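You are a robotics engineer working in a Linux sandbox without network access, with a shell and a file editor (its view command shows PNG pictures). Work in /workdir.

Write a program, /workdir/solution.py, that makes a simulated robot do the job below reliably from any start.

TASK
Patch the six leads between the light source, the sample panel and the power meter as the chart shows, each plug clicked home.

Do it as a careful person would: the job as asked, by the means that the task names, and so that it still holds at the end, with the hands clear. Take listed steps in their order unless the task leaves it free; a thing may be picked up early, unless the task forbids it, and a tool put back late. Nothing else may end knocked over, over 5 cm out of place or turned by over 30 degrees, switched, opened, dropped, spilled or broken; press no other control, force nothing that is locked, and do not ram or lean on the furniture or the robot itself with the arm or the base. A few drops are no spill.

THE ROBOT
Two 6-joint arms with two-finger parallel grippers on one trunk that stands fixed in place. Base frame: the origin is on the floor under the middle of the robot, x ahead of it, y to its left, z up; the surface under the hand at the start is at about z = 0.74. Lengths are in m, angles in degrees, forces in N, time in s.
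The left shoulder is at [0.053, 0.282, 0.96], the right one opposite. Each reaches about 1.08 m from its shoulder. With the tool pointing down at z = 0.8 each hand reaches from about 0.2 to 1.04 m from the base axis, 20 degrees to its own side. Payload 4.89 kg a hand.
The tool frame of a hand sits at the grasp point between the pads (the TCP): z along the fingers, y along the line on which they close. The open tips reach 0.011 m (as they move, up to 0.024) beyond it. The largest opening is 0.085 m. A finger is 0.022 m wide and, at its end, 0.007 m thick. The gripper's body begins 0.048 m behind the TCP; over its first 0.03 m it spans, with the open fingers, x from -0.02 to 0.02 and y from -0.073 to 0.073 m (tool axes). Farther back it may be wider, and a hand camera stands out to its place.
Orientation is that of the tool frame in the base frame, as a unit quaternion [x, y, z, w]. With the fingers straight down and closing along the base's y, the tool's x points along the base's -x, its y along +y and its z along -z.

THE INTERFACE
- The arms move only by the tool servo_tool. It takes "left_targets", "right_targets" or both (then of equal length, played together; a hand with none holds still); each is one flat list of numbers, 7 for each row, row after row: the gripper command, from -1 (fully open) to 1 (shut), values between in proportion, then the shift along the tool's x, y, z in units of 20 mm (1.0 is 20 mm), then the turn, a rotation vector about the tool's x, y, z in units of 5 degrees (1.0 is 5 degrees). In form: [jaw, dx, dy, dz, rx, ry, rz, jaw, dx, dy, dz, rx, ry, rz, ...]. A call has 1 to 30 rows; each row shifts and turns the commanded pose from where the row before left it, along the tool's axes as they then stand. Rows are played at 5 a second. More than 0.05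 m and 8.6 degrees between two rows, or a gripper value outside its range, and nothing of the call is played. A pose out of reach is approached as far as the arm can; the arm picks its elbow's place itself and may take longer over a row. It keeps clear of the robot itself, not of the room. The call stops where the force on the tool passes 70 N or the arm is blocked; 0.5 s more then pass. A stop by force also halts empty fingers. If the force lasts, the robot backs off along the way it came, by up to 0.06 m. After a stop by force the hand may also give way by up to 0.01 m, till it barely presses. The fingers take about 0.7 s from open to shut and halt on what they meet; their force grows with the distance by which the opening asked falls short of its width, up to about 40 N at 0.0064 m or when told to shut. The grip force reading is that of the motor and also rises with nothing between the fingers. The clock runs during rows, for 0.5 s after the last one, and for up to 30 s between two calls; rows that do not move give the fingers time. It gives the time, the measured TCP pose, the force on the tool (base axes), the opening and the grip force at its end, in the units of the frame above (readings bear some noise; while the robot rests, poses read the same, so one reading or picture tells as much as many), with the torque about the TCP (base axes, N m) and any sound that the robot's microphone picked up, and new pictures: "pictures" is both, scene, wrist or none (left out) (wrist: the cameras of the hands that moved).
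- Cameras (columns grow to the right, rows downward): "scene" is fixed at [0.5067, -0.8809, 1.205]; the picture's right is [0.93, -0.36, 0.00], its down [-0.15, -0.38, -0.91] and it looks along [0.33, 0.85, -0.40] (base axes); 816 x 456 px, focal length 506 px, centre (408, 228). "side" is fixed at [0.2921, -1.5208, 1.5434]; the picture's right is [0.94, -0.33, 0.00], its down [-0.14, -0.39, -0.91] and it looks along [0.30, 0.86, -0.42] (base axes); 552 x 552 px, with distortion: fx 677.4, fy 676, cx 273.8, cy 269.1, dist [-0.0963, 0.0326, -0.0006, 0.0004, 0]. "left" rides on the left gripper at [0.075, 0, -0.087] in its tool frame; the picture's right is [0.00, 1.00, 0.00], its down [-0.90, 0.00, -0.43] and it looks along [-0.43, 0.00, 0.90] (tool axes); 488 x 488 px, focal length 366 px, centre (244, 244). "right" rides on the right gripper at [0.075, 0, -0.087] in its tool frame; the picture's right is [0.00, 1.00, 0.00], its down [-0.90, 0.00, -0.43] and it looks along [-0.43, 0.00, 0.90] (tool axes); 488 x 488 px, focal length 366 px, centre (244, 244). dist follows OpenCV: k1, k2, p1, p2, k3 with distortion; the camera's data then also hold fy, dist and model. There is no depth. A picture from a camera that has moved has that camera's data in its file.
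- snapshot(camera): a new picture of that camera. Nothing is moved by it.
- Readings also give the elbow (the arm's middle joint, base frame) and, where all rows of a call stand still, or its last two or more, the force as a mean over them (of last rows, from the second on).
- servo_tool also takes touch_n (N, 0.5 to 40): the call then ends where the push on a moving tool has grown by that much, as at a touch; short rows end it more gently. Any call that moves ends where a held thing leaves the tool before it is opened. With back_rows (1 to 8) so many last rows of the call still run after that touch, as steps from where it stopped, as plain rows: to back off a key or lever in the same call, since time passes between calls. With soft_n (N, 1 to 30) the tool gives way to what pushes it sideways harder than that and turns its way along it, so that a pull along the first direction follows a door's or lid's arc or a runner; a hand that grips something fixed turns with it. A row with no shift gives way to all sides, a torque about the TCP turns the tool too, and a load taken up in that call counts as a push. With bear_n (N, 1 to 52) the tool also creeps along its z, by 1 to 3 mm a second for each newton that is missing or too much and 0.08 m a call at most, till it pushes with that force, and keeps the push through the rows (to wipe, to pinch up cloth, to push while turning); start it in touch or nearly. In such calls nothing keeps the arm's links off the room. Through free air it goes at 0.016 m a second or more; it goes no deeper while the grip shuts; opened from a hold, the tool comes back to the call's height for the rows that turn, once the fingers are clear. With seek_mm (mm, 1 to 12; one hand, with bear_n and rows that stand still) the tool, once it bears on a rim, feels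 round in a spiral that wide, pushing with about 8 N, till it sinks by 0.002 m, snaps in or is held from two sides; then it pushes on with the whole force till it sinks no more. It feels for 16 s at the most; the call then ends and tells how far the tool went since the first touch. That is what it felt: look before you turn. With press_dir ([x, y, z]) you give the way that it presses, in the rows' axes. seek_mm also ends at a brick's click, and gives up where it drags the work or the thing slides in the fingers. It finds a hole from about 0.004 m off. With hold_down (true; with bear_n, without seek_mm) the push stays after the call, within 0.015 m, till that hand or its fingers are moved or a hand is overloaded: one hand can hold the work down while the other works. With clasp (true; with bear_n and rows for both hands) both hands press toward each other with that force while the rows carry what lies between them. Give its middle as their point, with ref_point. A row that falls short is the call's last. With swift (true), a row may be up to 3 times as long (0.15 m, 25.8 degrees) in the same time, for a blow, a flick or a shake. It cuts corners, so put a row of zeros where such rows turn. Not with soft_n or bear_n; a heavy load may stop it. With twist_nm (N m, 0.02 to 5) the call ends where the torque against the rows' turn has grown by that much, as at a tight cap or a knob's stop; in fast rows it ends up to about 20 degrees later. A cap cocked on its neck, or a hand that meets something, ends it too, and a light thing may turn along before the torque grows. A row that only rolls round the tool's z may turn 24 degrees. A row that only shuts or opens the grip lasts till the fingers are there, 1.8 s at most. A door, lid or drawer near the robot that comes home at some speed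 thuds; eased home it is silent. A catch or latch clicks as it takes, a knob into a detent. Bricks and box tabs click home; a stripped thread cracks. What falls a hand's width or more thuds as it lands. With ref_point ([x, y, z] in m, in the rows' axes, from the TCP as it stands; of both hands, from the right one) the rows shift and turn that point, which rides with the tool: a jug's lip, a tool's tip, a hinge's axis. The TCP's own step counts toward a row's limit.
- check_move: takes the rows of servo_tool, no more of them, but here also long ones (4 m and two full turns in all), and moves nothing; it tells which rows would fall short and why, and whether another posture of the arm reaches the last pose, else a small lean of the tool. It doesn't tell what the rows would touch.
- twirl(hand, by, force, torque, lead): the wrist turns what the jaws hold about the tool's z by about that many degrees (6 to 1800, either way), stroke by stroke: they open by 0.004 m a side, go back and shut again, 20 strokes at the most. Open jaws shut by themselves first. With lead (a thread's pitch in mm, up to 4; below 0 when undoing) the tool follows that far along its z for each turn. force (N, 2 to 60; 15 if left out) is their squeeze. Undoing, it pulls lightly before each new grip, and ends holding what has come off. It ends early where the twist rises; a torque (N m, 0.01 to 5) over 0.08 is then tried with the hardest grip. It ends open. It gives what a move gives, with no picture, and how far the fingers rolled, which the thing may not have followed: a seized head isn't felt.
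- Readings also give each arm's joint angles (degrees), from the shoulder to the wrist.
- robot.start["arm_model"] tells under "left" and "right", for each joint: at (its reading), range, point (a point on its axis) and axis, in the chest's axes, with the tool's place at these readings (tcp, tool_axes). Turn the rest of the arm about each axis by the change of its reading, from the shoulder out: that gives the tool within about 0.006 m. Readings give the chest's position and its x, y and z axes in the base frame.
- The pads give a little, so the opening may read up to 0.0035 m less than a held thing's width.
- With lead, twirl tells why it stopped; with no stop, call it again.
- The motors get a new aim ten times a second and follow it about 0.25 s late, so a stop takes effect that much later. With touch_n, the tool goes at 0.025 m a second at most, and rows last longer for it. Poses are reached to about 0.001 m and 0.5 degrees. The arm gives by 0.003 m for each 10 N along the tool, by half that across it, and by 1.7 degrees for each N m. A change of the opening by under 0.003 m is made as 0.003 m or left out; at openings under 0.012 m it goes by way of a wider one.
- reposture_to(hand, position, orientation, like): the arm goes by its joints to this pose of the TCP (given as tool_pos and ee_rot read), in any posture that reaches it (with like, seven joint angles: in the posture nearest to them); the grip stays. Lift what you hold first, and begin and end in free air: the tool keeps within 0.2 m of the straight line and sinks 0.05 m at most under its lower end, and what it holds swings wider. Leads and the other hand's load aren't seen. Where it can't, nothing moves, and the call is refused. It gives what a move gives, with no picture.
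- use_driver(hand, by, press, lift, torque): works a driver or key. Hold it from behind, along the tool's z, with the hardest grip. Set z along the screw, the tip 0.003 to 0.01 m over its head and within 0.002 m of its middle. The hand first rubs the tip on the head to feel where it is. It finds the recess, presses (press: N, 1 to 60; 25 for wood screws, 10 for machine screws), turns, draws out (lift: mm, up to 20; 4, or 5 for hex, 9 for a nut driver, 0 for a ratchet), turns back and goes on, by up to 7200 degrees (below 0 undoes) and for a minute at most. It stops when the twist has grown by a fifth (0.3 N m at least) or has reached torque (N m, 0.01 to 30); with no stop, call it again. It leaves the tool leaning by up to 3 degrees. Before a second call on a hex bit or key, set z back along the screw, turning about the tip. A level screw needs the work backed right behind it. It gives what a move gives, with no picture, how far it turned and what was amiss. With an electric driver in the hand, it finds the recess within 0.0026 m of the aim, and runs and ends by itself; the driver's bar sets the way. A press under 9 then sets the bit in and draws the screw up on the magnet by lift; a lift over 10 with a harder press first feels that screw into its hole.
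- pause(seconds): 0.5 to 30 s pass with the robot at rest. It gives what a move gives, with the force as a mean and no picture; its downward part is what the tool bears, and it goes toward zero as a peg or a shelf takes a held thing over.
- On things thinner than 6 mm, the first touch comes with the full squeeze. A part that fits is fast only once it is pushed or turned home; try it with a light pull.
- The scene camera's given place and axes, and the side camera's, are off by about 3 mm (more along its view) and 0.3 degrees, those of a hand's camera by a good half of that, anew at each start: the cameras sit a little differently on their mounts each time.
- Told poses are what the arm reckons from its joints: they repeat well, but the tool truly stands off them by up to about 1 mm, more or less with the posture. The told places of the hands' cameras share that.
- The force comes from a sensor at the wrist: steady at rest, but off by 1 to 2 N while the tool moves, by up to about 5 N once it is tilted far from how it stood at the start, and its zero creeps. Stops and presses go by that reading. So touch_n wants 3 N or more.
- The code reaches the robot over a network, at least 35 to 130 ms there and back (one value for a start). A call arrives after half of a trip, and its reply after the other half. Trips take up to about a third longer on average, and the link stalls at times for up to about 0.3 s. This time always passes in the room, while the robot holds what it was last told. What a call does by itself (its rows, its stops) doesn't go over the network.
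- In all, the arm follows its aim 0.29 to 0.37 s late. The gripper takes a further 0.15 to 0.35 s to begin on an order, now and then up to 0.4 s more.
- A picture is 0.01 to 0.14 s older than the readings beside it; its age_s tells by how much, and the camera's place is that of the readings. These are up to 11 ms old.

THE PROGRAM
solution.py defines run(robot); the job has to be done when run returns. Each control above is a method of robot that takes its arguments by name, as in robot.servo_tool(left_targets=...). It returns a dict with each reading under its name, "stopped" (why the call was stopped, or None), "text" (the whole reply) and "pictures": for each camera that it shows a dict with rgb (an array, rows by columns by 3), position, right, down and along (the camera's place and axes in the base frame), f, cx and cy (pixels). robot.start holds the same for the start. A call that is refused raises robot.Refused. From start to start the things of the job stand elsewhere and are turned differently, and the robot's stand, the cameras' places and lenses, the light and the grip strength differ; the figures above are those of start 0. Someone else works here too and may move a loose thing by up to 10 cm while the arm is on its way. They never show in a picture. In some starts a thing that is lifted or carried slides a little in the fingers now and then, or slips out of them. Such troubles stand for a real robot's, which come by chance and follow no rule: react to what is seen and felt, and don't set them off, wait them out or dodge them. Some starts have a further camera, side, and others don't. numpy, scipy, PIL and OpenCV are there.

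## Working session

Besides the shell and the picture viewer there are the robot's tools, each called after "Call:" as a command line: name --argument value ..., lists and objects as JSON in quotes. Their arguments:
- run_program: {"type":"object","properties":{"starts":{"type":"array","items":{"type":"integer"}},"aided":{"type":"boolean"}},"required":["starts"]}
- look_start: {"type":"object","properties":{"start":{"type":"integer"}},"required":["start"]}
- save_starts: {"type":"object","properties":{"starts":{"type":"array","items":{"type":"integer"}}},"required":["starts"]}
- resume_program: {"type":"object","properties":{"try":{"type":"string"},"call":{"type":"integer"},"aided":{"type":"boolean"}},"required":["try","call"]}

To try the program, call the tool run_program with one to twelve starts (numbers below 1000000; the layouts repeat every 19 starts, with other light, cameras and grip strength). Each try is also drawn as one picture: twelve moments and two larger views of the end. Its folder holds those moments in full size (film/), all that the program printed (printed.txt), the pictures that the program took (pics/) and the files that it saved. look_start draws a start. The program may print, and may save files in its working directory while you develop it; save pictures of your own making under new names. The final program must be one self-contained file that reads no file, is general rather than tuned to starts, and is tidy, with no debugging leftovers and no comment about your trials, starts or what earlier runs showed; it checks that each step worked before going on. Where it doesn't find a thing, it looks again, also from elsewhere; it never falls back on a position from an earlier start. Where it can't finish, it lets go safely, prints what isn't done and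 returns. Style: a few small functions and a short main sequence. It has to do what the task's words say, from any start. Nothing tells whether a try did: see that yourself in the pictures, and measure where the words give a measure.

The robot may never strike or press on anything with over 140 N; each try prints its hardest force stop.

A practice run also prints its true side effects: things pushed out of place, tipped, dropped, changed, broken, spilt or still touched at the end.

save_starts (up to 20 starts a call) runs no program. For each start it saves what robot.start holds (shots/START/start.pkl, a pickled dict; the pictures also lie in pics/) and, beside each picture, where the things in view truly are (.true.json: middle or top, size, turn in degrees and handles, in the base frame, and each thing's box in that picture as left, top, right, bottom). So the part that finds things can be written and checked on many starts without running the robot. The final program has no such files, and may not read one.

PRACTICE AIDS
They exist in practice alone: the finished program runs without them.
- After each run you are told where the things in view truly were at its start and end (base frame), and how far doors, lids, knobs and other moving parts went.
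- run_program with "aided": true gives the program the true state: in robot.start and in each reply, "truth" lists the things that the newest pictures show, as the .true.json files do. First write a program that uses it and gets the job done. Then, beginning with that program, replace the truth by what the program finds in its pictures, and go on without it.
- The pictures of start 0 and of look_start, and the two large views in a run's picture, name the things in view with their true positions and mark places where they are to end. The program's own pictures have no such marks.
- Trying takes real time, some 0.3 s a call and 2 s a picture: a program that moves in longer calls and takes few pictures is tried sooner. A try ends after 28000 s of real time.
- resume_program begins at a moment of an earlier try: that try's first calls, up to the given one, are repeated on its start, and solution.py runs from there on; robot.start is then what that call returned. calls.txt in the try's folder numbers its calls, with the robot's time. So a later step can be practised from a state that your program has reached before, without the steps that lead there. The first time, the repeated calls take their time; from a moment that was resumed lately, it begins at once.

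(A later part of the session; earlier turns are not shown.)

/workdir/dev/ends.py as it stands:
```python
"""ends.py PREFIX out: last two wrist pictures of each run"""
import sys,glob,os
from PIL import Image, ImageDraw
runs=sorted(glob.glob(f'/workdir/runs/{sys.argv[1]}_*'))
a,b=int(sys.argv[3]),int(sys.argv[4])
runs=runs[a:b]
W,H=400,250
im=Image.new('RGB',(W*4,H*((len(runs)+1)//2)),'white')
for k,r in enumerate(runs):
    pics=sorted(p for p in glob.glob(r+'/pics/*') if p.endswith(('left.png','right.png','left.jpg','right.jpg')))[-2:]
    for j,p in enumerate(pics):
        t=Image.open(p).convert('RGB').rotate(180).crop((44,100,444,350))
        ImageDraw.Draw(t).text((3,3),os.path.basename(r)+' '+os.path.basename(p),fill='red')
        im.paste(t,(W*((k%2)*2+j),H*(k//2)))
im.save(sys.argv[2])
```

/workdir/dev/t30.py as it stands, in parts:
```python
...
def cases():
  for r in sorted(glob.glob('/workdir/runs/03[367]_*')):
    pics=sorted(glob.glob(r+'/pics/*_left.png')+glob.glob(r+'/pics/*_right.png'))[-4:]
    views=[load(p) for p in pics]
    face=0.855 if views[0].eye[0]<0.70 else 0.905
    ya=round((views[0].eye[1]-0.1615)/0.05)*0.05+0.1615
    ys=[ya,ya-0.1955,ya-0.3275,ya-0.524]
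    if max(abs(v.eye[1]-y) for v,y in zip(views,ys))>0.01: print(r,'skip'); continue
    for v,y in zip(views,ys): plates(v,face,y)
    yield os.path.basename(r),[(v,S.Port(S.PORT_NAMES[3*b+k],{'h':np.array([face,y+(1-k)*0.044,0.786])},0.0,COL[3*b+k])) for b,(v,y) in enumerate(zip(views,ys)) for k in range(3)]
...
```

Call:
run_program --starts '[342,343,344,345,346,347,348,349,350,351,352,353]' --aided false

```text
start 342: the program ran to its end; ended at 1204 s after 403 calls; force stops 0; side effects: none; picture: runs/042_start342/film.png
truly, at the start (base frame, m): yellow test lead middle [0.669, 0.237, 0.742]; yellow test plug middle [0.682, 0.036, 0.745], turned -172.0 degrees; yellow test plug middle [0.705, 0.105, 0.745], turned -172.0 degrees; orange test lead middle [0.804, -0.302, 0.743]; orange test plug middle [0.814, -0.108, 0.745], turned -8.0 degrees; orange test plug middle [0.837, -0.177, 0.745], turned -8.0 degrees; purple test lead middle [0.878, 0.256, 0.742]; purple test plug middle [0.831, 0.064, 0.745], turned 170.0 degrees; purple test plug middle [0.874, 0.123, 0.745], turned 170.0 degrees; green test lead middle [0.789, -0.448, 0.742]; green test plug middle [0.751, -0.252, 0.745], turned 7.0 degrees; green test plug middle [0.791, -0.313, 0.745], turned 7.0 degrees; red test lead middle [0.76, 0.072, 0.742]; red test plug middle [0.69, -0.115, 0.745], turned 164.0 degrees; red test plug middle [0.739, -0.061, 0.745], turned 164.0 degrees; blue test lead middle [0.672, -0.422, 0.742]
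truly, at the end (base frame, m): yellow test lead middle [0.739, 0.077, 0.753]; yellow test plug middle [0.886, -0.078, 0.786], turned -90.0 degrees; yellow test plug middle [0.886, 0.205, 0.786], turned -90.0 degrees; orange test lead middle [0.763, 0.008, 0.755]; orange test plug middle [0.886, 0.161, 0.786], turned -90.0 degrees; orange test plug middle [0.886, 0.01, 0.786], turned -90.0 degrees; purple test lead middle [0.804, 0.053, 0.76]; purple test plug middle [0.885, -0.166, 0.785], turned -90.0 degrees; purple test plug middle [0.885, 0.117, 0.786], turned -88.0 degrees; green test lead middle [0.796, -0.213, 0.761]; green test plug middle [0.885, -0.034, 0.786], turned -90.0 degrees; green test plug middle [0.885, -0.362, 0.786], turned -91.0 degrees; red test lead middle [0.75, -0.225, 0.754]; red test plug middle [0.885, -0.406, 0.786], turned -90.0 degrees; red test plug middle [0.885, -0.122, 0.786], turned -90.0 degrees; blue test lead middle [0.822, -0.147, 0.769]
All six leads are patched.

start 343: the program ran to its end; ended at 1082 s after 354 calls; force stops 0; side effects: none; picture: runs/042_start343/film.png
truly, at the start (base frame, m): yellow test lead middle [0.677, 0.296, 0.742]; yellow test plug middle [0.627, 0.096, 0.745], turned 172.0 degrees; yellow test plug middle [0.672, 0.165, 0.745], turned 173.0 degrees; orange test lead middle [0.705, -0.241, 0.744]; orange test plug middle [0.781, -0.069, 0.745], turned -28.0 degrees; orange test plug middle [0.779, -0.141, 0.745], turned -28.0 degrees; purple test lead middle [0.796, 0.255, 0.742]; purple test plug middle [0.782, 0.058, 0.745], turned 180.0 degrees; purple test plug middle [0.814, 0.123, 0.745], turned 180.0 degrees; green test lead middle [0.729, -0.324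, 0.742]; green test plug middle [0.672, -0.133, 0.745], turned 12.0 degrees; green test plug middle [0.717, -0.19, 0.745], turned 12.0 degrees; red test lead middle [0.69, 0.232, 0.743]; red test plug middle [0.702, 0.039, 0.745], turned -171.0 degrees; red test plug middle [0.726, 0.095, 0.745], turned -172.0 degrees; blue test lead middle [0.69, -0.427, 0.742]
truly, at the end (base frame, m): yellow test lead middle [0.739, 0.035, 0.759]; yellow test plug middle [0.835, -0.029, 0.786], turned -90.0 degrees; yellow test plug middle [0.835, 0.255, 0.786], turned -89.0 degrees; orange test lead middle [0.741, 0.073, 0.758]; orange test plug middle [0.836, 0.211, 0.786], turned -89.0 degrees; orange test plug middle [0.836, 0.06, 0.786], turned -90.0 degrees; purple test lead middle [0.704, 0.051, 0.754]; purple test plug middle [0.835, -0.116, 0.786], turned -90.0 degrees; purple test plug middle [0.835, 0.167, 0.785], turned -88.0 degrees; green test lead middle [0.708, -0.168, 0.755]; green test plug middle [0.836, 0.016, 0.786], turned -90.0 degrees; green test plug middle [0.835, -0.312, 0.786], turned -91.0 degrees; red test lead middle [0.75, -0.128, 0.765]; red test plug middle [0.835, -0.356, 0.787], turned -90.0 degrees; red test plug middle [0.835, -0.072, 0.786], turned -91.0 degrees; blue test lead middle [0.693, -0.277, 0.753]
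All six leads are patched.

start 344: the program ran to its end; ended at 1147 s after 377 calls; force stops 0; side effects: none; picture: runs/042_start344/film.png
truly, at the start (base frame, m): yellow test lead middle [0.661, 0.162, 0.742]; yellow test plug middle [0.623, -0.035, 0.745], turned 173.0 degrees; yellow test plug middle [0.663, 0.025, 0.745], turned 173.0 degrees; orange test lead middle [0.774, -0.401, 0.742]; orange test plug middle [0.821, -0.212, 0.745], turned -35.0 degrees; orange test plug middle [0.811, -0.283, 0.745], turned -35.0 degrees; purple test lead middle [0.77, 0.08, 0.742]; purple test plug middle [0.732, -0.114, 0.745], turned 174.0 degrees; purple test plug middle [0.771, -0.053, 0.745], turned 174.0 degrees; green test lead middle [0.667, -0.464, 0.742]; green test plug middle [0.711, -0.27, 0.745], turned -17.0 degrees; green test plug middle [0.723, -0.341, 0.745], turned -17.0 degrees; red test lead middle [0.732, 0.24, 0.742]; red test plug middle [0.718, 0.041, 0.745], turned -180.0 degrees; red test plug middle [0.75, 0.106, 0.745], turned -180.0 degrees; blue test lead middle [0.629, -0.382, 0.742]
truly, at the end (base frame, m): yellow test lead middle [0.687, 0.074, 0.755]; yellow test plug middle [0.836, -0.078, 0.786], turned -90.0 degrees; yellow test plug middle [0.836, 0.206, 0.786], turned -90.0 degrees; orange test lead middle [0.702, 0.019, 0.753]; orange test plug middle [0.835, 0.161, 0.786], turned -88.0 degrees; orange test plug middle [0.836, 0.01, 0.786], turned -90.0 degrees; purple test lead middle [0.789, -0.011, 0.762]; purple test plug middle [0.835, -0.166, 0.786], turned -90.0 degrees; purple test plug middle [0.836, 0.117, 0.786], turned -90.0 degrees; green test lead middle [0.698, -0.213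, 0.756]; green test plug middle [0.835, -0.034, 0.785], turned -90.0 degrees; green test plug middle [0.835, -0.362, 0.786], turned -90.0 degrees; red test lead middle [0.692, -0.247, 0.755]; red test plug middle [0.835, -0.406, 0.786], turned -90.0 degrees; red test plug middle [0.835, -0.122, 0.786], turned -90.0 degrees; blue test lead middle [0.716, -0.225, 0.765]
All six leads are patched.

start 345: the program ran to its end; ended at 1247 s after 396 calls; force stops 0; side effects: none; picture: runs/042_start345/film.png
truly, at the start (base frame, m): yellow test lead middle [0.565, 0.093, 0.662]; yellow test plug middle [0.627, -0.044, 0.745], turned -159.0 degrees; yellow test plug middle [0.627, 0.031, 0.746], turned -137.0 degrees; orange test lead middle [0.763, -0.52, 0.742]; orange test plug middle [0.794, -0.325, 0.745], turned -13.0 degrees; orange test plug middle [0.81, -0.396, 0.745], turned -13.0 degrees; purple test lead middle [0.769, 0.085, 0.742]; purple test plug middle [0.772, -0.112, 0.745], turned -165.0 degrees; purple test plug middle [0.786, -0.041, 0.745], turned -165.0 degrees; green test lead middle [0.699, -0.424, 0.742]; green test plug middle [0.712, -0.225, 0.745], turned -19.0 degrees; green test plug middle [0.721, -0.297, 0.745], turned -19.0 degrees; red test lead middle [0.724, 0.116, 0.742]; red test plug middle [0.703, -0.082, 0.745], turned 178.0 degrees; red test plug middle [0.737, -0.019, 0.745], turned 178.0 degrees; blue test lead middle [0.607, -0.465, 0.741]
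truly, at the end (base frame, m): yellow test lead middle [0.739, -0.036, 0.764]; yellow test plug middle [0.835, -0.128, 0.785], turned -91.0 degrees; yellow test plug middle [0.836, 0.155, 0.786], turned -90.0 degrees; orange test lead middle [0.781, -0.024, 0.771]; orange test plug middle [0.836, -0.041, 0.786], turned -89.0 degrees; orange test plug middle [0.835, 0.111, 0.786], turned -89.0 degrees; purple test lead middle [0.775, -0.005, 0.757]; purple test plug middle [0.835, -0.217, 0.786], turned -90.0 degrees; purple test plug middle [0.835, 0.067, 0.786], turned -89.0 degrees; green test lead middle [0.703, -0.263, 0.753]; green test plug middle [0.836, -0.084, 0.786], turned -90.0 degrees; green test plug middle [0.835, -0.412, 0.786], turned -91.0 degrees; red test lead middle [0.741, -0.238, 0.764]; red test plug middle [0.835, -0.456, 0.786], turned -90.0 degrees; red test plug middle [0.835, -0.172, 0.786], turned -90.0 degrees; blue test lead middle [0.696, -0.378, 0.753]
Freeing the right hand: stopped in row 1 (right hand): the held thing left the tool; the commanded pose is now the measured one
All six leads are patched.

start 346: the program ran to its end; ended at 1264 s after 413 calls; force stops 0; side effects: none; picture: runs/042_start346/film.png
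truly, at the start (base frame, m): yellow test lead middle [0.688, 0.266, 0.742]; yellow test plug middle [0.67, 0.065, 0.745], turned 179.0 degrees; yellow test plug middle [0.703, 0.129, 0.745], turned 179.0 degrees; orange test lead middle [0.834, -0.287, 0.745]; orange test plug middle [0.85, -0.094, 0.745], turned -7.0 degrees; orange test plug middle [0.874, -0.162, 0.745], turned -7.0 degrees; purple test lead middle [0.84, 0.154, 0.742]; purple test plug middle [0.793, -0.028, 0.745], turned 155.0 degrees; purple test plug middle [0.85, 0.017, 0.745], turned 155.0 degrees; green test lead middle [0.86, -0.446, 0.742]; green test plug middle [0.83, -0.249, 0.745], turned 5.0 degrees; green test plug middle [0.867, -0.311, 0.745], turned 5.0 degrees; red test lead middle [0.746, 0.258, 0.742]; red test plug middle [0.744, 0.059, 0.745], turned -177.0 degrees; red test plug middle [0.772, 0.126, 0.745], turned -177.0 degrees; blue test lead middle [0.628, -0.36, 0.702]
truly, at the end (base frame, m): yellow test lead middle [0.74, 0.07, 0.755]; yellow test plug middle [0.886, -0.078, 0.786], turned -90.0 degrees; yellow test plug middle [0.886, 0.205, 0.786], turned -90.0 degrees; orange test lead middle [0.745, 0.087, 0.756]; orange test plug middle [0.886, 0.01, 0.786], turned -90.0 degrees; orange test plug middle [0.886, 0.161, 0.786], turned -90.0 degrees; purple test lead middle [0.813, 0.017, 0.756]; purple test plug middle [0.885, -0.166, 0.786], turned -90.0 degrees; purple test plug middle [0.886, 0.117, 0.786], turned -89.0 degrees; green test lead middle [0.75, -0.215, 0.754]; green test plug middle [0.886, -0.034, 0.786], turned -90.0 degrees; green test plug middle [0.885, -0.362, 0.786], turned -90.0 degrees; red test lead middle [0.807, -0.192,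 0.773]; red test plug middle [0.885, -0.122, 0.786], turned -90.0 degrees; red test plug middle [0.885, -0.406, 0.786], turned -91.0 degrees; blue test lead middle [0.736, -0.314, 0.754]
All six leads are patched.

start 347: the program ran to its end; ended at 1073 s after 349 calls; force stops 0; side effects: none; picture: runs/042_start347/film.png
truly, at the start (base frame, m): yellow test lead middle [0.669, 0.296, 0.743]; yellow test plug middle [0.646, 0.096, 0.745], turned 177.0 degrees; yellow test plug middle [0.682, 0.159, 0.745], turned 176.0 degrees; orange test lead middle [0.705, -0.352, 0.743]; orange test plug middle [0.796, -0.178, 0.745], turned -31.0 degrees; orange test plug middle [0.791, -0.249, 0.745], turned -32.0 degrees; purple test lead middle [0.767, 0.179, 0.742]; purple test plug middle [0.742, -0.017, 0.745], turned -177.0 degrees; purple test plug middle [0.771, 0.049, 0.745], turned -177.0 degrees; green test lead middle [0.741, -0.226, 0.744]; green test plug middle [0.645, -0.057, 0.745], turned 26.0 degrees; green test plug middle [0.702, -0.102, 0.745], turned 26.0 degrees; red test lead middle [0.699, 0.214, 0.742]; red test plug middle [0.708, 0.015, 0.745], turned -173.0 degrees; red test plug middle [0.733, 0.084, 0.745], turned -173.0 degrees; blue test lead middle [0.619, -0.381, 0.742]
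truly, at the end (base frame, m): yellow test lead middle [0.688, 0.124, 0.756]; yellow test plug middle [0.836, -0.028, 0.786], turned -90.0 degrees; yellow test plug middle [0.836, 0.255, 0.786], turned -90.0 degrees; orange test lead middle [0.727, 0.058, 0.755]; orange test plug middle [0.836, 0.059, 0.786], turned -90.0 degrees; orange test plug middle [0.836, 0.211, 0.786], turned -90.0 degrees; purple test lead middle [0.747, 0.093, 0.752]; purple test plug middle [0.836, -0.116, 0.786], turned -90.0 degrees; purple test plug middle [0.836, 0.168, 0.786], turned -90.0 degrees; green test lead middle [0.748, -0.178, 0.766]; green test plug middle [0.835, -0.313, 0.786], turned -90.0 degrees; green test plug middle [0.836, 0.016, 0.786], turned -90.0 degrees; red test lead middle [0.723, -0.151, 0.757]; red test plug middle [0.835, -0.356, 0.786], turned -90.0 degrees; red test plug middle [0.836, -0.072, 0.786], turned -90.0 degrees; blue test lead middle [0.707, -0.244, 0.759]
All six leads are patched.

start 348: the program ran to its end; ended at 1088 s after 353 calls; force stops 0; side effects: none; picture: runs/042_start348/film.png
truly, at the start (base frame, m): yellow test lead middle [0.687, 0.118, 0.742]; yellow test plug middle [0.665, -0.082, 0.745], turned 178.0 degrees; yellow test plug middle [0.699, -0.019, 0.745], turned 178.0 degrees; orange test lead middle [0.801, -0.39, 0.742]; orange test plug middle [0.783, -0.193, 0.745], turned 1.0 degrees; orange test plug middle [0.816, -0.257, 0.745], turned 1.0 degrees; purple test lead middle [0.827, 0.128, 0.742]; purple test plug middle [0.817, -0.069, 0.745], turned -179.0 degrees; purple test plug middle [0.848, -0.004, 0.745], turned -179.0 degrees; green test lead middle [0.737, -0.417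, 0.742]; green test plug middle [0.7, -0.221, 0.745], turned -5.0 degrees; green test plug middle [0.726, -0.289, 0.745], turned -5.0 degrees; red test lead middle [0.799, 0.016, 0.744]; red test plug middle [0.827, -0.167, 0.745], turned 173.0 degrees; red test plug middle [0.866, -0.106, 0.745], turned 173.0 degrees; blue test lead middle [0.683, -0.544, 0.742]
truly, at the end (base frame, m): yellow test lead middle [0.738, -0.018, 0.757]; yellow test plug middle [0.886, -0.178, 0.786], turned -90.0 degrees; yellow test plug middle [0.886, 0.106, 0.786], turned -90.0 degrees; orange test lead middle [0.758, -0.087, 0.755]; orange test plug middle [0.885, 0.062, 0.786], turned -89.0 degrees; orange test plug middle [0.886, -0.09, 0.786], turned -90.0 degrees; purple test lead middle [0.757, -0.089, 0.754]; purple test plug middle [0.886, -0.266, 0.786], turned -90.0 degrees; purple test plug middle [0.885, 0.018, 0.786], turned -90.0 degrees; green test lead middle [0.752, -0.314, 0.755]; green test plug middle [0.886, -0.134, 0.786], turned -90.0 degrees; green test plug middle [0.886, -0.462, 0.786], turned -90.0 degrees; red test lead middle [0.832, -0.311, 0.756]; red test plug middle [0.886, -0.222, 0.786], turned -90.0 degrees; red test plug middle [0.886, -0.506, 0.786], turned -90.0 degrees; blue test lead middle [0.745, -0.428, 0.753]
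All six leads are patched.

start 349: the program ran to its end; ended at 991 s after 305 calls; force stops 0; side effects: none; picture: runs/042_start349/film.png
truly, at the start (base frame, m): yellow test lead middle [0.641, 0.339, 0.742]; yellow test plug middle [0.627, 0.138, 0.745], turned 180.0 degrees; yellow test plug middle [0.659, 0.203, 0.745], turned 180.0 degrees; orange test lead middle [0.809, -0.27, 0.742]; orange test plug middle [0.784, -0.074, 0.745], turned 3.0 degrees; orange test plug middle [0.82, -0.137, 0.745], turned 3.0 degrees; purple test lead middle [0.802, 0.227, 0.742]; purple test plug middle [0.76, 0.04, 0.745], turned 164.0 degrees; purple test plug middle [0.809, 0.094, 0.745], turned 164.0 degrees; green test lead middle [0.726, -0.233, 0.742]; green test plug middle [0.682, -0.038, 0.745], turned 9.0 degrees; green test plug middle [0.724, -0.098, 0.745], turned 9.0 degrees; red test lead middle [0.738, 0.305, 0.742]; red test plug middle [0.709, 0.108, 0.745], turned 176.0 degrees; red test plug middle [0.746, 0.171, 0.745], turned 176.0 degrees; blue test lead middle [0.598, -0.347, 0.738]
truly, at the end (base frame, m): yellow test lead middle [0.688, 0.174, 0.754]; yellow test plug middle [0.836, 0.022, 0.786], turned -90.0 degrees; yellow test plug middle [0.836, 0.305, 0.786], turned -90.0 degrees; orange test lead middle [0.783, 0.11, 0.755]; orange test plug middle [0.836, 0.11, 0.786], turned -90.0 degrees; orange test plug middle [0.836, 0.261, 0.786], turned -90.0 degrees; purple test lead middle [0.776, 0.131, 0.753]; purple test plug middle [0.836, -0.066, 0.786], turned -90.0 degrees; purple test plug middle [0.836, 0.217, 0.786], turned -89.0 degrees; green test lead middle [0.703, -0.11, 0.756]; green test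 plug middle [0.836, 0.065, 0.786], turned -90.0 degrees; green test plug middle [0.835, -0.262, 0.786], turned -91.0 degrees; red test lead middle [0.69, -0.148, 0.755]; red test plug middle [0.835, -0.306, 0.785], turned -90.0 degrees; red test plug middle [0.836, -0.023, 0.786], turned -90.0 degrees; blue test lead middle [0.689, -0.222, 0.754]
All six leads are patched.

start 350: the program ran to its end; ended at 1262 s after 406 calls; force stops 0; side effects: none; picture: runs/042_start350/film.png
truly, at the start (base frame, m): yellow test lead middle [0.565, 0.04, 0.662]; yellow test plug middle [0.627, -0.098, 0.745], turned -159.0 degrees; yellow test plug middle [0.627, -0.022, 0.746], turned -136.0 degrees; orange test lead middle [0.794, -0.344, 0.742]; orange test plug middle [0.763, -0.158, 0.745], turned 20.0 degrees; orange test plug middle [0.815, -0.208, 0.745], turned 20.0 degrees; purple test lead middle [0.717, 0.11, 0.742]; purple test plug middle [0.795, -0.072, 0.745], turned -153.0 degrees; purple test plug middle [0.794, 0.001, 0.745], turned -153.0 degrees; green test lead middle [0.697, -0.392, 0.742]; green test plug middle [0.71, -0.197, 0.745], turned -25.0 degrees; green test plug middle [0.711, -0.269, 0.745], turned -25.0 degrees; red test lead middle [0.65, 0.191, 0.742]; red test plug middle [0.735, 0.01, 0.745], turned -151.0 degrees; red test plug middle [0.731, 0.083, 0.745], turned -151.0 degrees; blue test lead middle [0.648, -0.43, 0.742]
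truly, at the end (base frame, m): yellow test lead middle [0.692, 0.059, 0.752]; yellow test plug middle [0.835, -0.078, 0.786], turned -90.0 degrees; yellow test plug middle [0.836, 0.205, 0.786], turned -90.0 degrees; orange test lead middle [0.744, 0.013, 0.756]; orange test plug middle [0.836, 0.01, 0.786], turned -90.0 degrees; orange test plug middle [0.835, 0.161, 0.786], turned -88.0 degrees; purple test lead middle [0.708, 0.007, 0.754]; purple test plug middle [0.835, -0.166, 0.785], turned -90.0 degrees; purple test plug middle [0.836, 0.117, 0.786], turned -90.0 degrees; green test lead middle [0.769, -0.253, 0.773]; green test plug middle [0.835, -0.035, 0.786], turned -89.0 degrees; green test plug middle [0.835, -0.362, 0.786], turned -91.0 degrees; red test lead middle [0.688, -0.253, 0.754]; red test plug middle [0.835, -0.406, 0.785], turned -90.0 degrees; red test plug middle [0.835, -0.122, 0.786], turned -90.0 degrees; blue test lead middle [0.745, -0.362, 0.76]
All six leads are patched.

start 351: the program ran to its end; ended at 944 s after 307 calls; force stops 0; side effects: none; picture: runs/042_start351/film.png
truly, at the start (base frame, m): yellow test lead middle [0.591, -0.071, 0.689]; yellow test plug middle [0.621, -0.19, 0.745], turned 172.0 degrees; yellow test plug middle [0.661, -0.13, 0.745], turned 172.0 degrees; orange test lead middle [0.703, -0.527, 0.743]; orange test plug middle [0.777, -0.345, 0.745], turned -27.0 degrees; orange test plug middle [0.776, -0.415, 0.745], turned -27.0 degrees; purple test lead middle [0.684, 0.11, 0.743]; purple test plug middle [0.792, -0.054, 0.745], turned -144.0 degrees; purple test plug middle [0.78, 0.016, 0.745], turned -147.0 degrees; green test lead middle [0.771, -0.379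, 0.742]; green test plug middle [0.773, -0.183, 0.745], turned -3.0 degrees; green test plug middle [0.802, -0.25, 0.745], turned -3.0 degrees; red test lead middle [0.716, 0.144, 0.742]; red test plug middle [0.67, -0.051, 0.745], turned 171.0 degrees; red test plug middle [0.711, 0.011, 0.745], turned 175.0 degrees; blue test lead middle [0.657, -0.56, 0.743]
truly, at the end (base frame, m): yellow test lead middle [0.696, -0.05, 0.766]; yellow test plug middle [0.836, -0.178, 0.786], turned -90.0 degrees; yellow test plug middle [0.836, 0.106, 0.786], turned -91.0 degrees; orange test lead middle [0.769, -0.125, 0.772]; orange test plug middle [0.835, 0.062, 0.786], turned -89.0 degrees; orange test plug middle [0.836, -0.09, 0.786], turned -90.0 degrees; purple test lead middle [0.715, -0.075, 0.756]; purple test plug middle [0.835, -0.266, 0.786], turned -91.0 degrees; purple test plug middle [0.836, 0.018, 0.786], turned -90.0 degrees; green test lead middle [0.742, -0.355, 0.758]; green test plug middle [0.836, -0.134, 0.786], turned -90.0 degrees; green test plug middle [0.836, -0.462, 0.786], turned -91.0 degrees; red test lead middle [0.692, -0.345, 0.755]; red test plug middle [0.836, -0.506, 0.786], turned -90.0 degrees; red test plug middle [0.835, -0.222, 0.786], turned -90.0 degrees; blue test lead middle [0.784, -0.326, 0.758]
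All six leads are patched.

start 352: the program ran to its end; ended at 1108 s after 352 calls; force stops 0; side effects: none; picture: runs/042_start352/film.png
truly, at the start (base frame, m): yellow test lead middle [0.626, 0.14, 0.742]; yellow test plug middle [0.613, -0.061, 0.745], turned -180.0 degrees; yellow test plug middle [0.645, 0.004, 0.745], turned -180.0 degrees; orange test lead middle [0.708, -0.379, 0.742]; orange test plug middle [0.763, -0.195, 0.745], turned -18.0 degrees; orange test plug middle [0.774, -0.259, 0.745], turned -21.0 degrees; purple test lead middle [0.765, 0.103, 0.742]; purple test plug middle [0.808, -0.09, 0.745], turned -164.0 degrees; purple test plug middle [0.82, -0.019, 0.745], turned -164.0 degrees; green test lead middle [0.626, -0.289, 0.742]; green test plug middle [0.655, -0.092, 0.745], turned -12.0 degrees; green test plug middle [0.672, -0.162, 0.745], turned -12.0 degrees; red test lead middle [0.696, 0.189, 0.742]; red test plug middle [0.726, -0.008, 0.745], turned -167.0 degrees; red test plug middle [0.743, 0.062, 0.745], turned -167.0 degrees; blue test lead middle [0.663, -0.462, 0.742]
truly, at the end (base frame, m): yellow test lead middle [0.687, 0.065, 0.755]; yellow test plug middle [0.836, -0.078, 0.786], turned -90.0 degrees; yellow test plug middle [0.836, 0.205, 0.786], turned -90.0 degrees; orange test lead middle [0.695, 0.038, 0.755]; orange test plug middle [0.836, 0.161, 0.786], turned -90.0 degrees; orange test plug middle [0.835, 0.01, 0.786], turned -90.0 degrees; purple test lead middle [0.727, -0.031, 0.758]; purple test plug middle [0.835, -0.166, 0.786], turned -90.0 degrees; purple test plug middle [0.835, 0.117, 0.786], turned -89.0 degrees; green test lead middle [0.701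, -0.214, 0.755]; green test plug middle [0.836, -0.034, 0.786], turned -90.0 degrees; green test plug middle [0.835, -0.362, 0.786], turned -90.0 degrees; red test lead middle [0.759, -0.178, 0.772]; red test plug middle [0.835, -0.406, 0.786], turned -90.0 degrees; red test plug middle [0.835, -0.122, 0.786], turned -91.0 degrees; blue test lead middle [0.699, -0.335, 0.753]
All six leads are patched.

start 353: the program ran to its end; ended at 1879 s after 643 calls; force stops 0; side effects: none; picture: runs/042_start353/film.png
truly, at the start (base frame, m): yellow test lead middle [0.665, 0.138, 0.742]; yellow test plug middle [0.669, -0.064, 0.745], turned -175.0 degrees; yellow test plug middle [0.695, 0.004, 0.745], turned -175.0 degrees; orange test lead middle [0.785, -0.372, 0.742]; orange test plug middle [0.845, -0.185, 0.745], turned -24.0 degrees; orange test plug middle [0.85, -0.255, 0.745], turned -23.0 degrees; purple test lead middle [0.847, 0.092, 0.743]; purple test plug middle [0.818, -0.096, 0.745], turned 167.0 degrees; purple test plug middle [0.864, -0.04, 0.745], turned 167.0 degrees; green test lead middle [0.773, -0.415, 0.743]; green test plug middle [0.761, -0.214, 0.745], turned -2.0 degrees; green test plug middle [0.79, -0.284, 0.745], turned -7.0 degrees; red test lead middle [0.79, 0.006, 0.742]; red test plug middle [0.683, -0.162, 0.745], turned 151.0 degrees; red test plug middle [0.742, -0.12, 0.745], turned 151.0 degrees; blue test lead middle [0.712, -0.477, 0.742]
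truly, at the end (base frame, m): yellow test lead middle [0.772, -0.085, 0.762]; yellow test plug middle [0.885, -0.178, 0.785], turned -90.0 degrees; yellow test plug middle [0.886, 0.105, 0.786], turned -90.0 degrees; orange test lead middle [0.817, -0.09, 0.758]; orange test plug middle [0.886, 0.061, 0.786], turned 91.0 degrees; orange test plug middle [0.885, -0.09, 0.786], turned -91.0 degrees; purple test lead middle [0.81, -0.198, 0.755]; purple test plug middle [0.885, -0.266, 0.786], turned -90.0 degrees; purple test plug middle [0.885, 0.018, 0.786], turned -91.0 degrees; green test lead middle [0.815, -0.257, 0.764]; green test plug middle [0.885, -0.135, 0.786], turned -89.0 degrees; green test plug middle [0.885, -0.463, 0.785], turned 91.0 degrees; red test lead middle [0.797, -0.309, 0.757]; red test plug middle [0.885, -0.222, 0.786], turned -90.0 degrees; red test plug middle [0.885, -0.506, 0.786], turned -90.0 degrees; blue test lead middle [0.754, -0.43, 0.753]
All six leads are patched.
```

```bash
cd /workdir; md5sum solution.py dev/v12/solution.py; python3 dev/ends.py 042 dev/a.png 0 6; python3 dev/ends.py 042 dev/b.png 6 12; sed -i "s#runs/03\[367\]_\*#runs/04[23]_*#" dev/t30.py; python3 dev/t30.py
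```

```text
5bfa35d027348e1ef68ee68977536080  solution.py
5bfa35d027348e1ef68ee68977536080  dev/v12/solution.py
042_start342 -0.27 -0.12  0.47  0.02  0.52  0.14  0.38  0.78  0.60  0.34 -0.13 -0.12
042_start343  0.29 -0.22  0.72  0.24  0.11 -0.02 -0.51  0.04 -0.26 -0.30 -0.07 -1.20
042_start344  0.20  0.22  0.34 -0.18  0.22 -0.67 -0.43 -0.45  0.36  0.10 -0.17 -0.55
042_start345 -0.38 -0.35 -0.01 -7.01 -0.19  0.50  0.01  0.26 -0.17  0.21  0.39  0.35
042_start346  0.16 -0.07 -0.13 -0.03 -0.20 -0.43  0.08  0.46  0.49  0.59  0.58  0.37
042_start347 -0.09  0.07  0.49 -0.18 -0.03  0.16 -0.02  0.18  0.17  0.39 -0.01  0.19
042_start348 -0.58 -0.22  0.37  0.02  0.32 -0.25  0.03  0.35  0.38  0.31  0.19 -0.16
042_start349 -0.17 -0.15  0.17  0.14  0.42  0.53 -0.13 -0.18 -0.11  0.41  0.44  0.67
042_start350 -0.47 -0.24 -0.28 -0.76 -0.37 -0.49  0.59  0.70  0.45  0.02  0.18  0.24
042_start351 -0.35  0.29  0.12 -0.13 -0.01 -0.25 -0.19  0.00  0.16  0.23  0.22 -0.46
042_start352 -0.38 -0.41  0.30  0.42 -0.04 -0.40  0.13  0.06  0.01  0.48  0.34  0.36
042_start353 -0.29 -0.12 -0.19  0.14  0.29  0.42  0.26  0.24  0.05  0.72  0.80 -0.01
median       -0.28 -0.14  0.24 -0.01  0.05 -0.13  0.02  0.21  0.16  0.33  0.21  0.09
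std           0.27  0.20  0.29  1.95  0.26  0.39  0.30  0.33  0.27  0.26  0.29  0.49
```

View /workdir/dev/a.png

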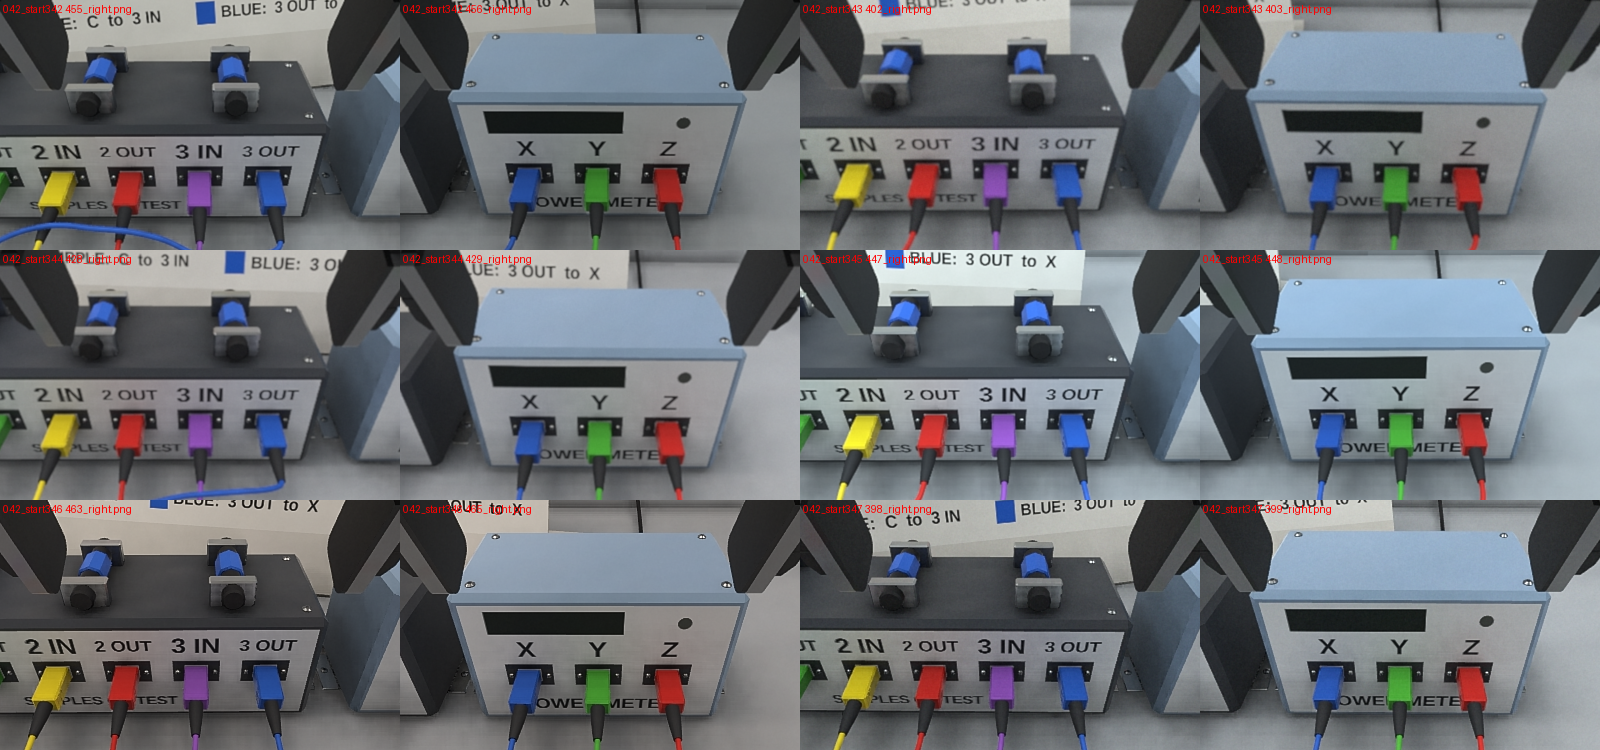

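View /workdir/dev/b.png

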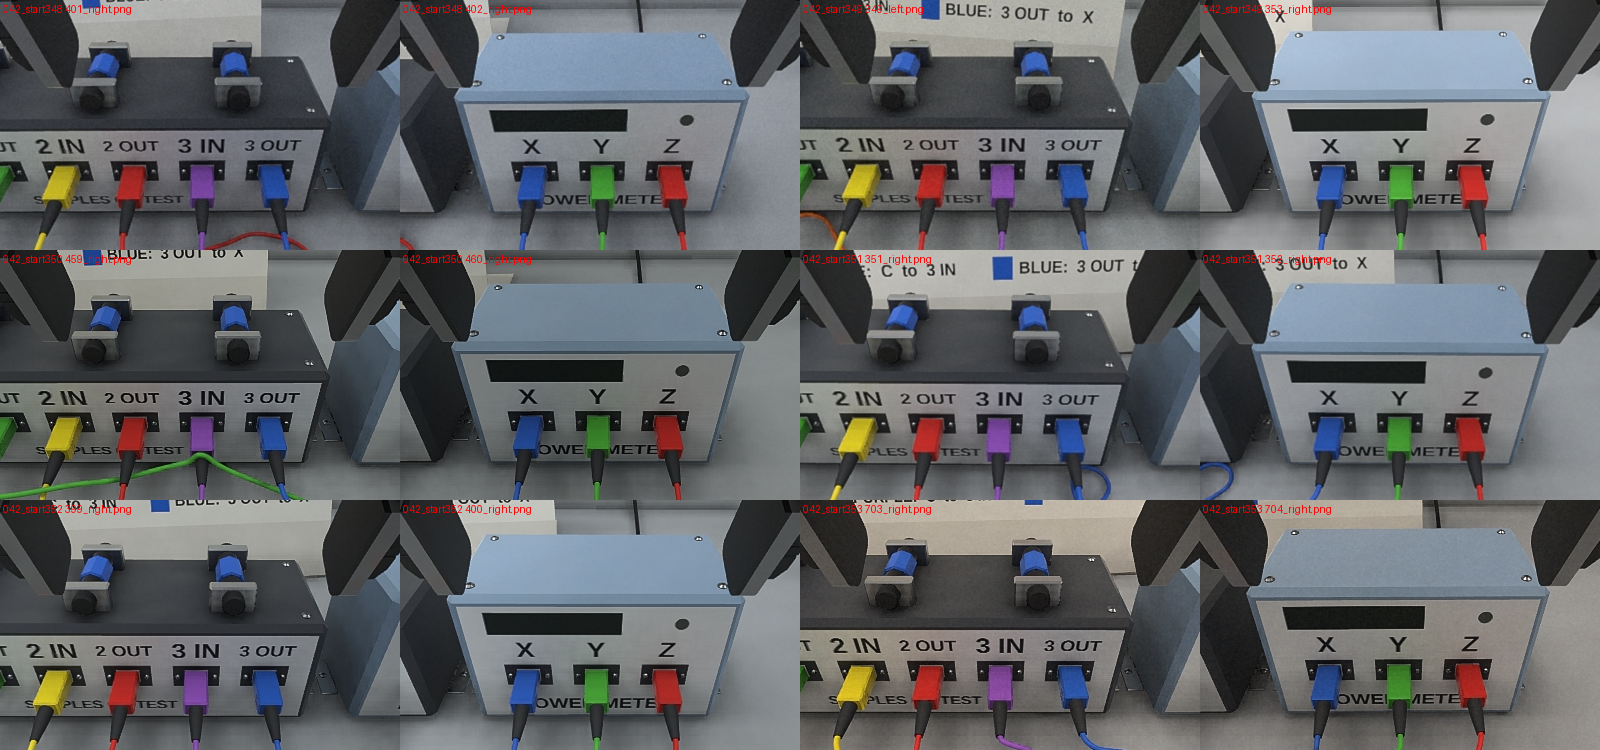

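```bash
cd /workdir; python3 - <<'E'
from PIL import Image
import glob
p=sorted(glob.glob('runs/042_start345/pics/*_left.png')+glob.glob('runs/042_start345/pics/*_right.png'))[-3]
print(p)
Image.open(p).convert('RGB').rotate(180).crop((110,210,380,380)).resize((1080,680),Image.LANCZOS).save('dev/a.png')
E
```

```text
runs/042_start345/pics/446_right.png
```

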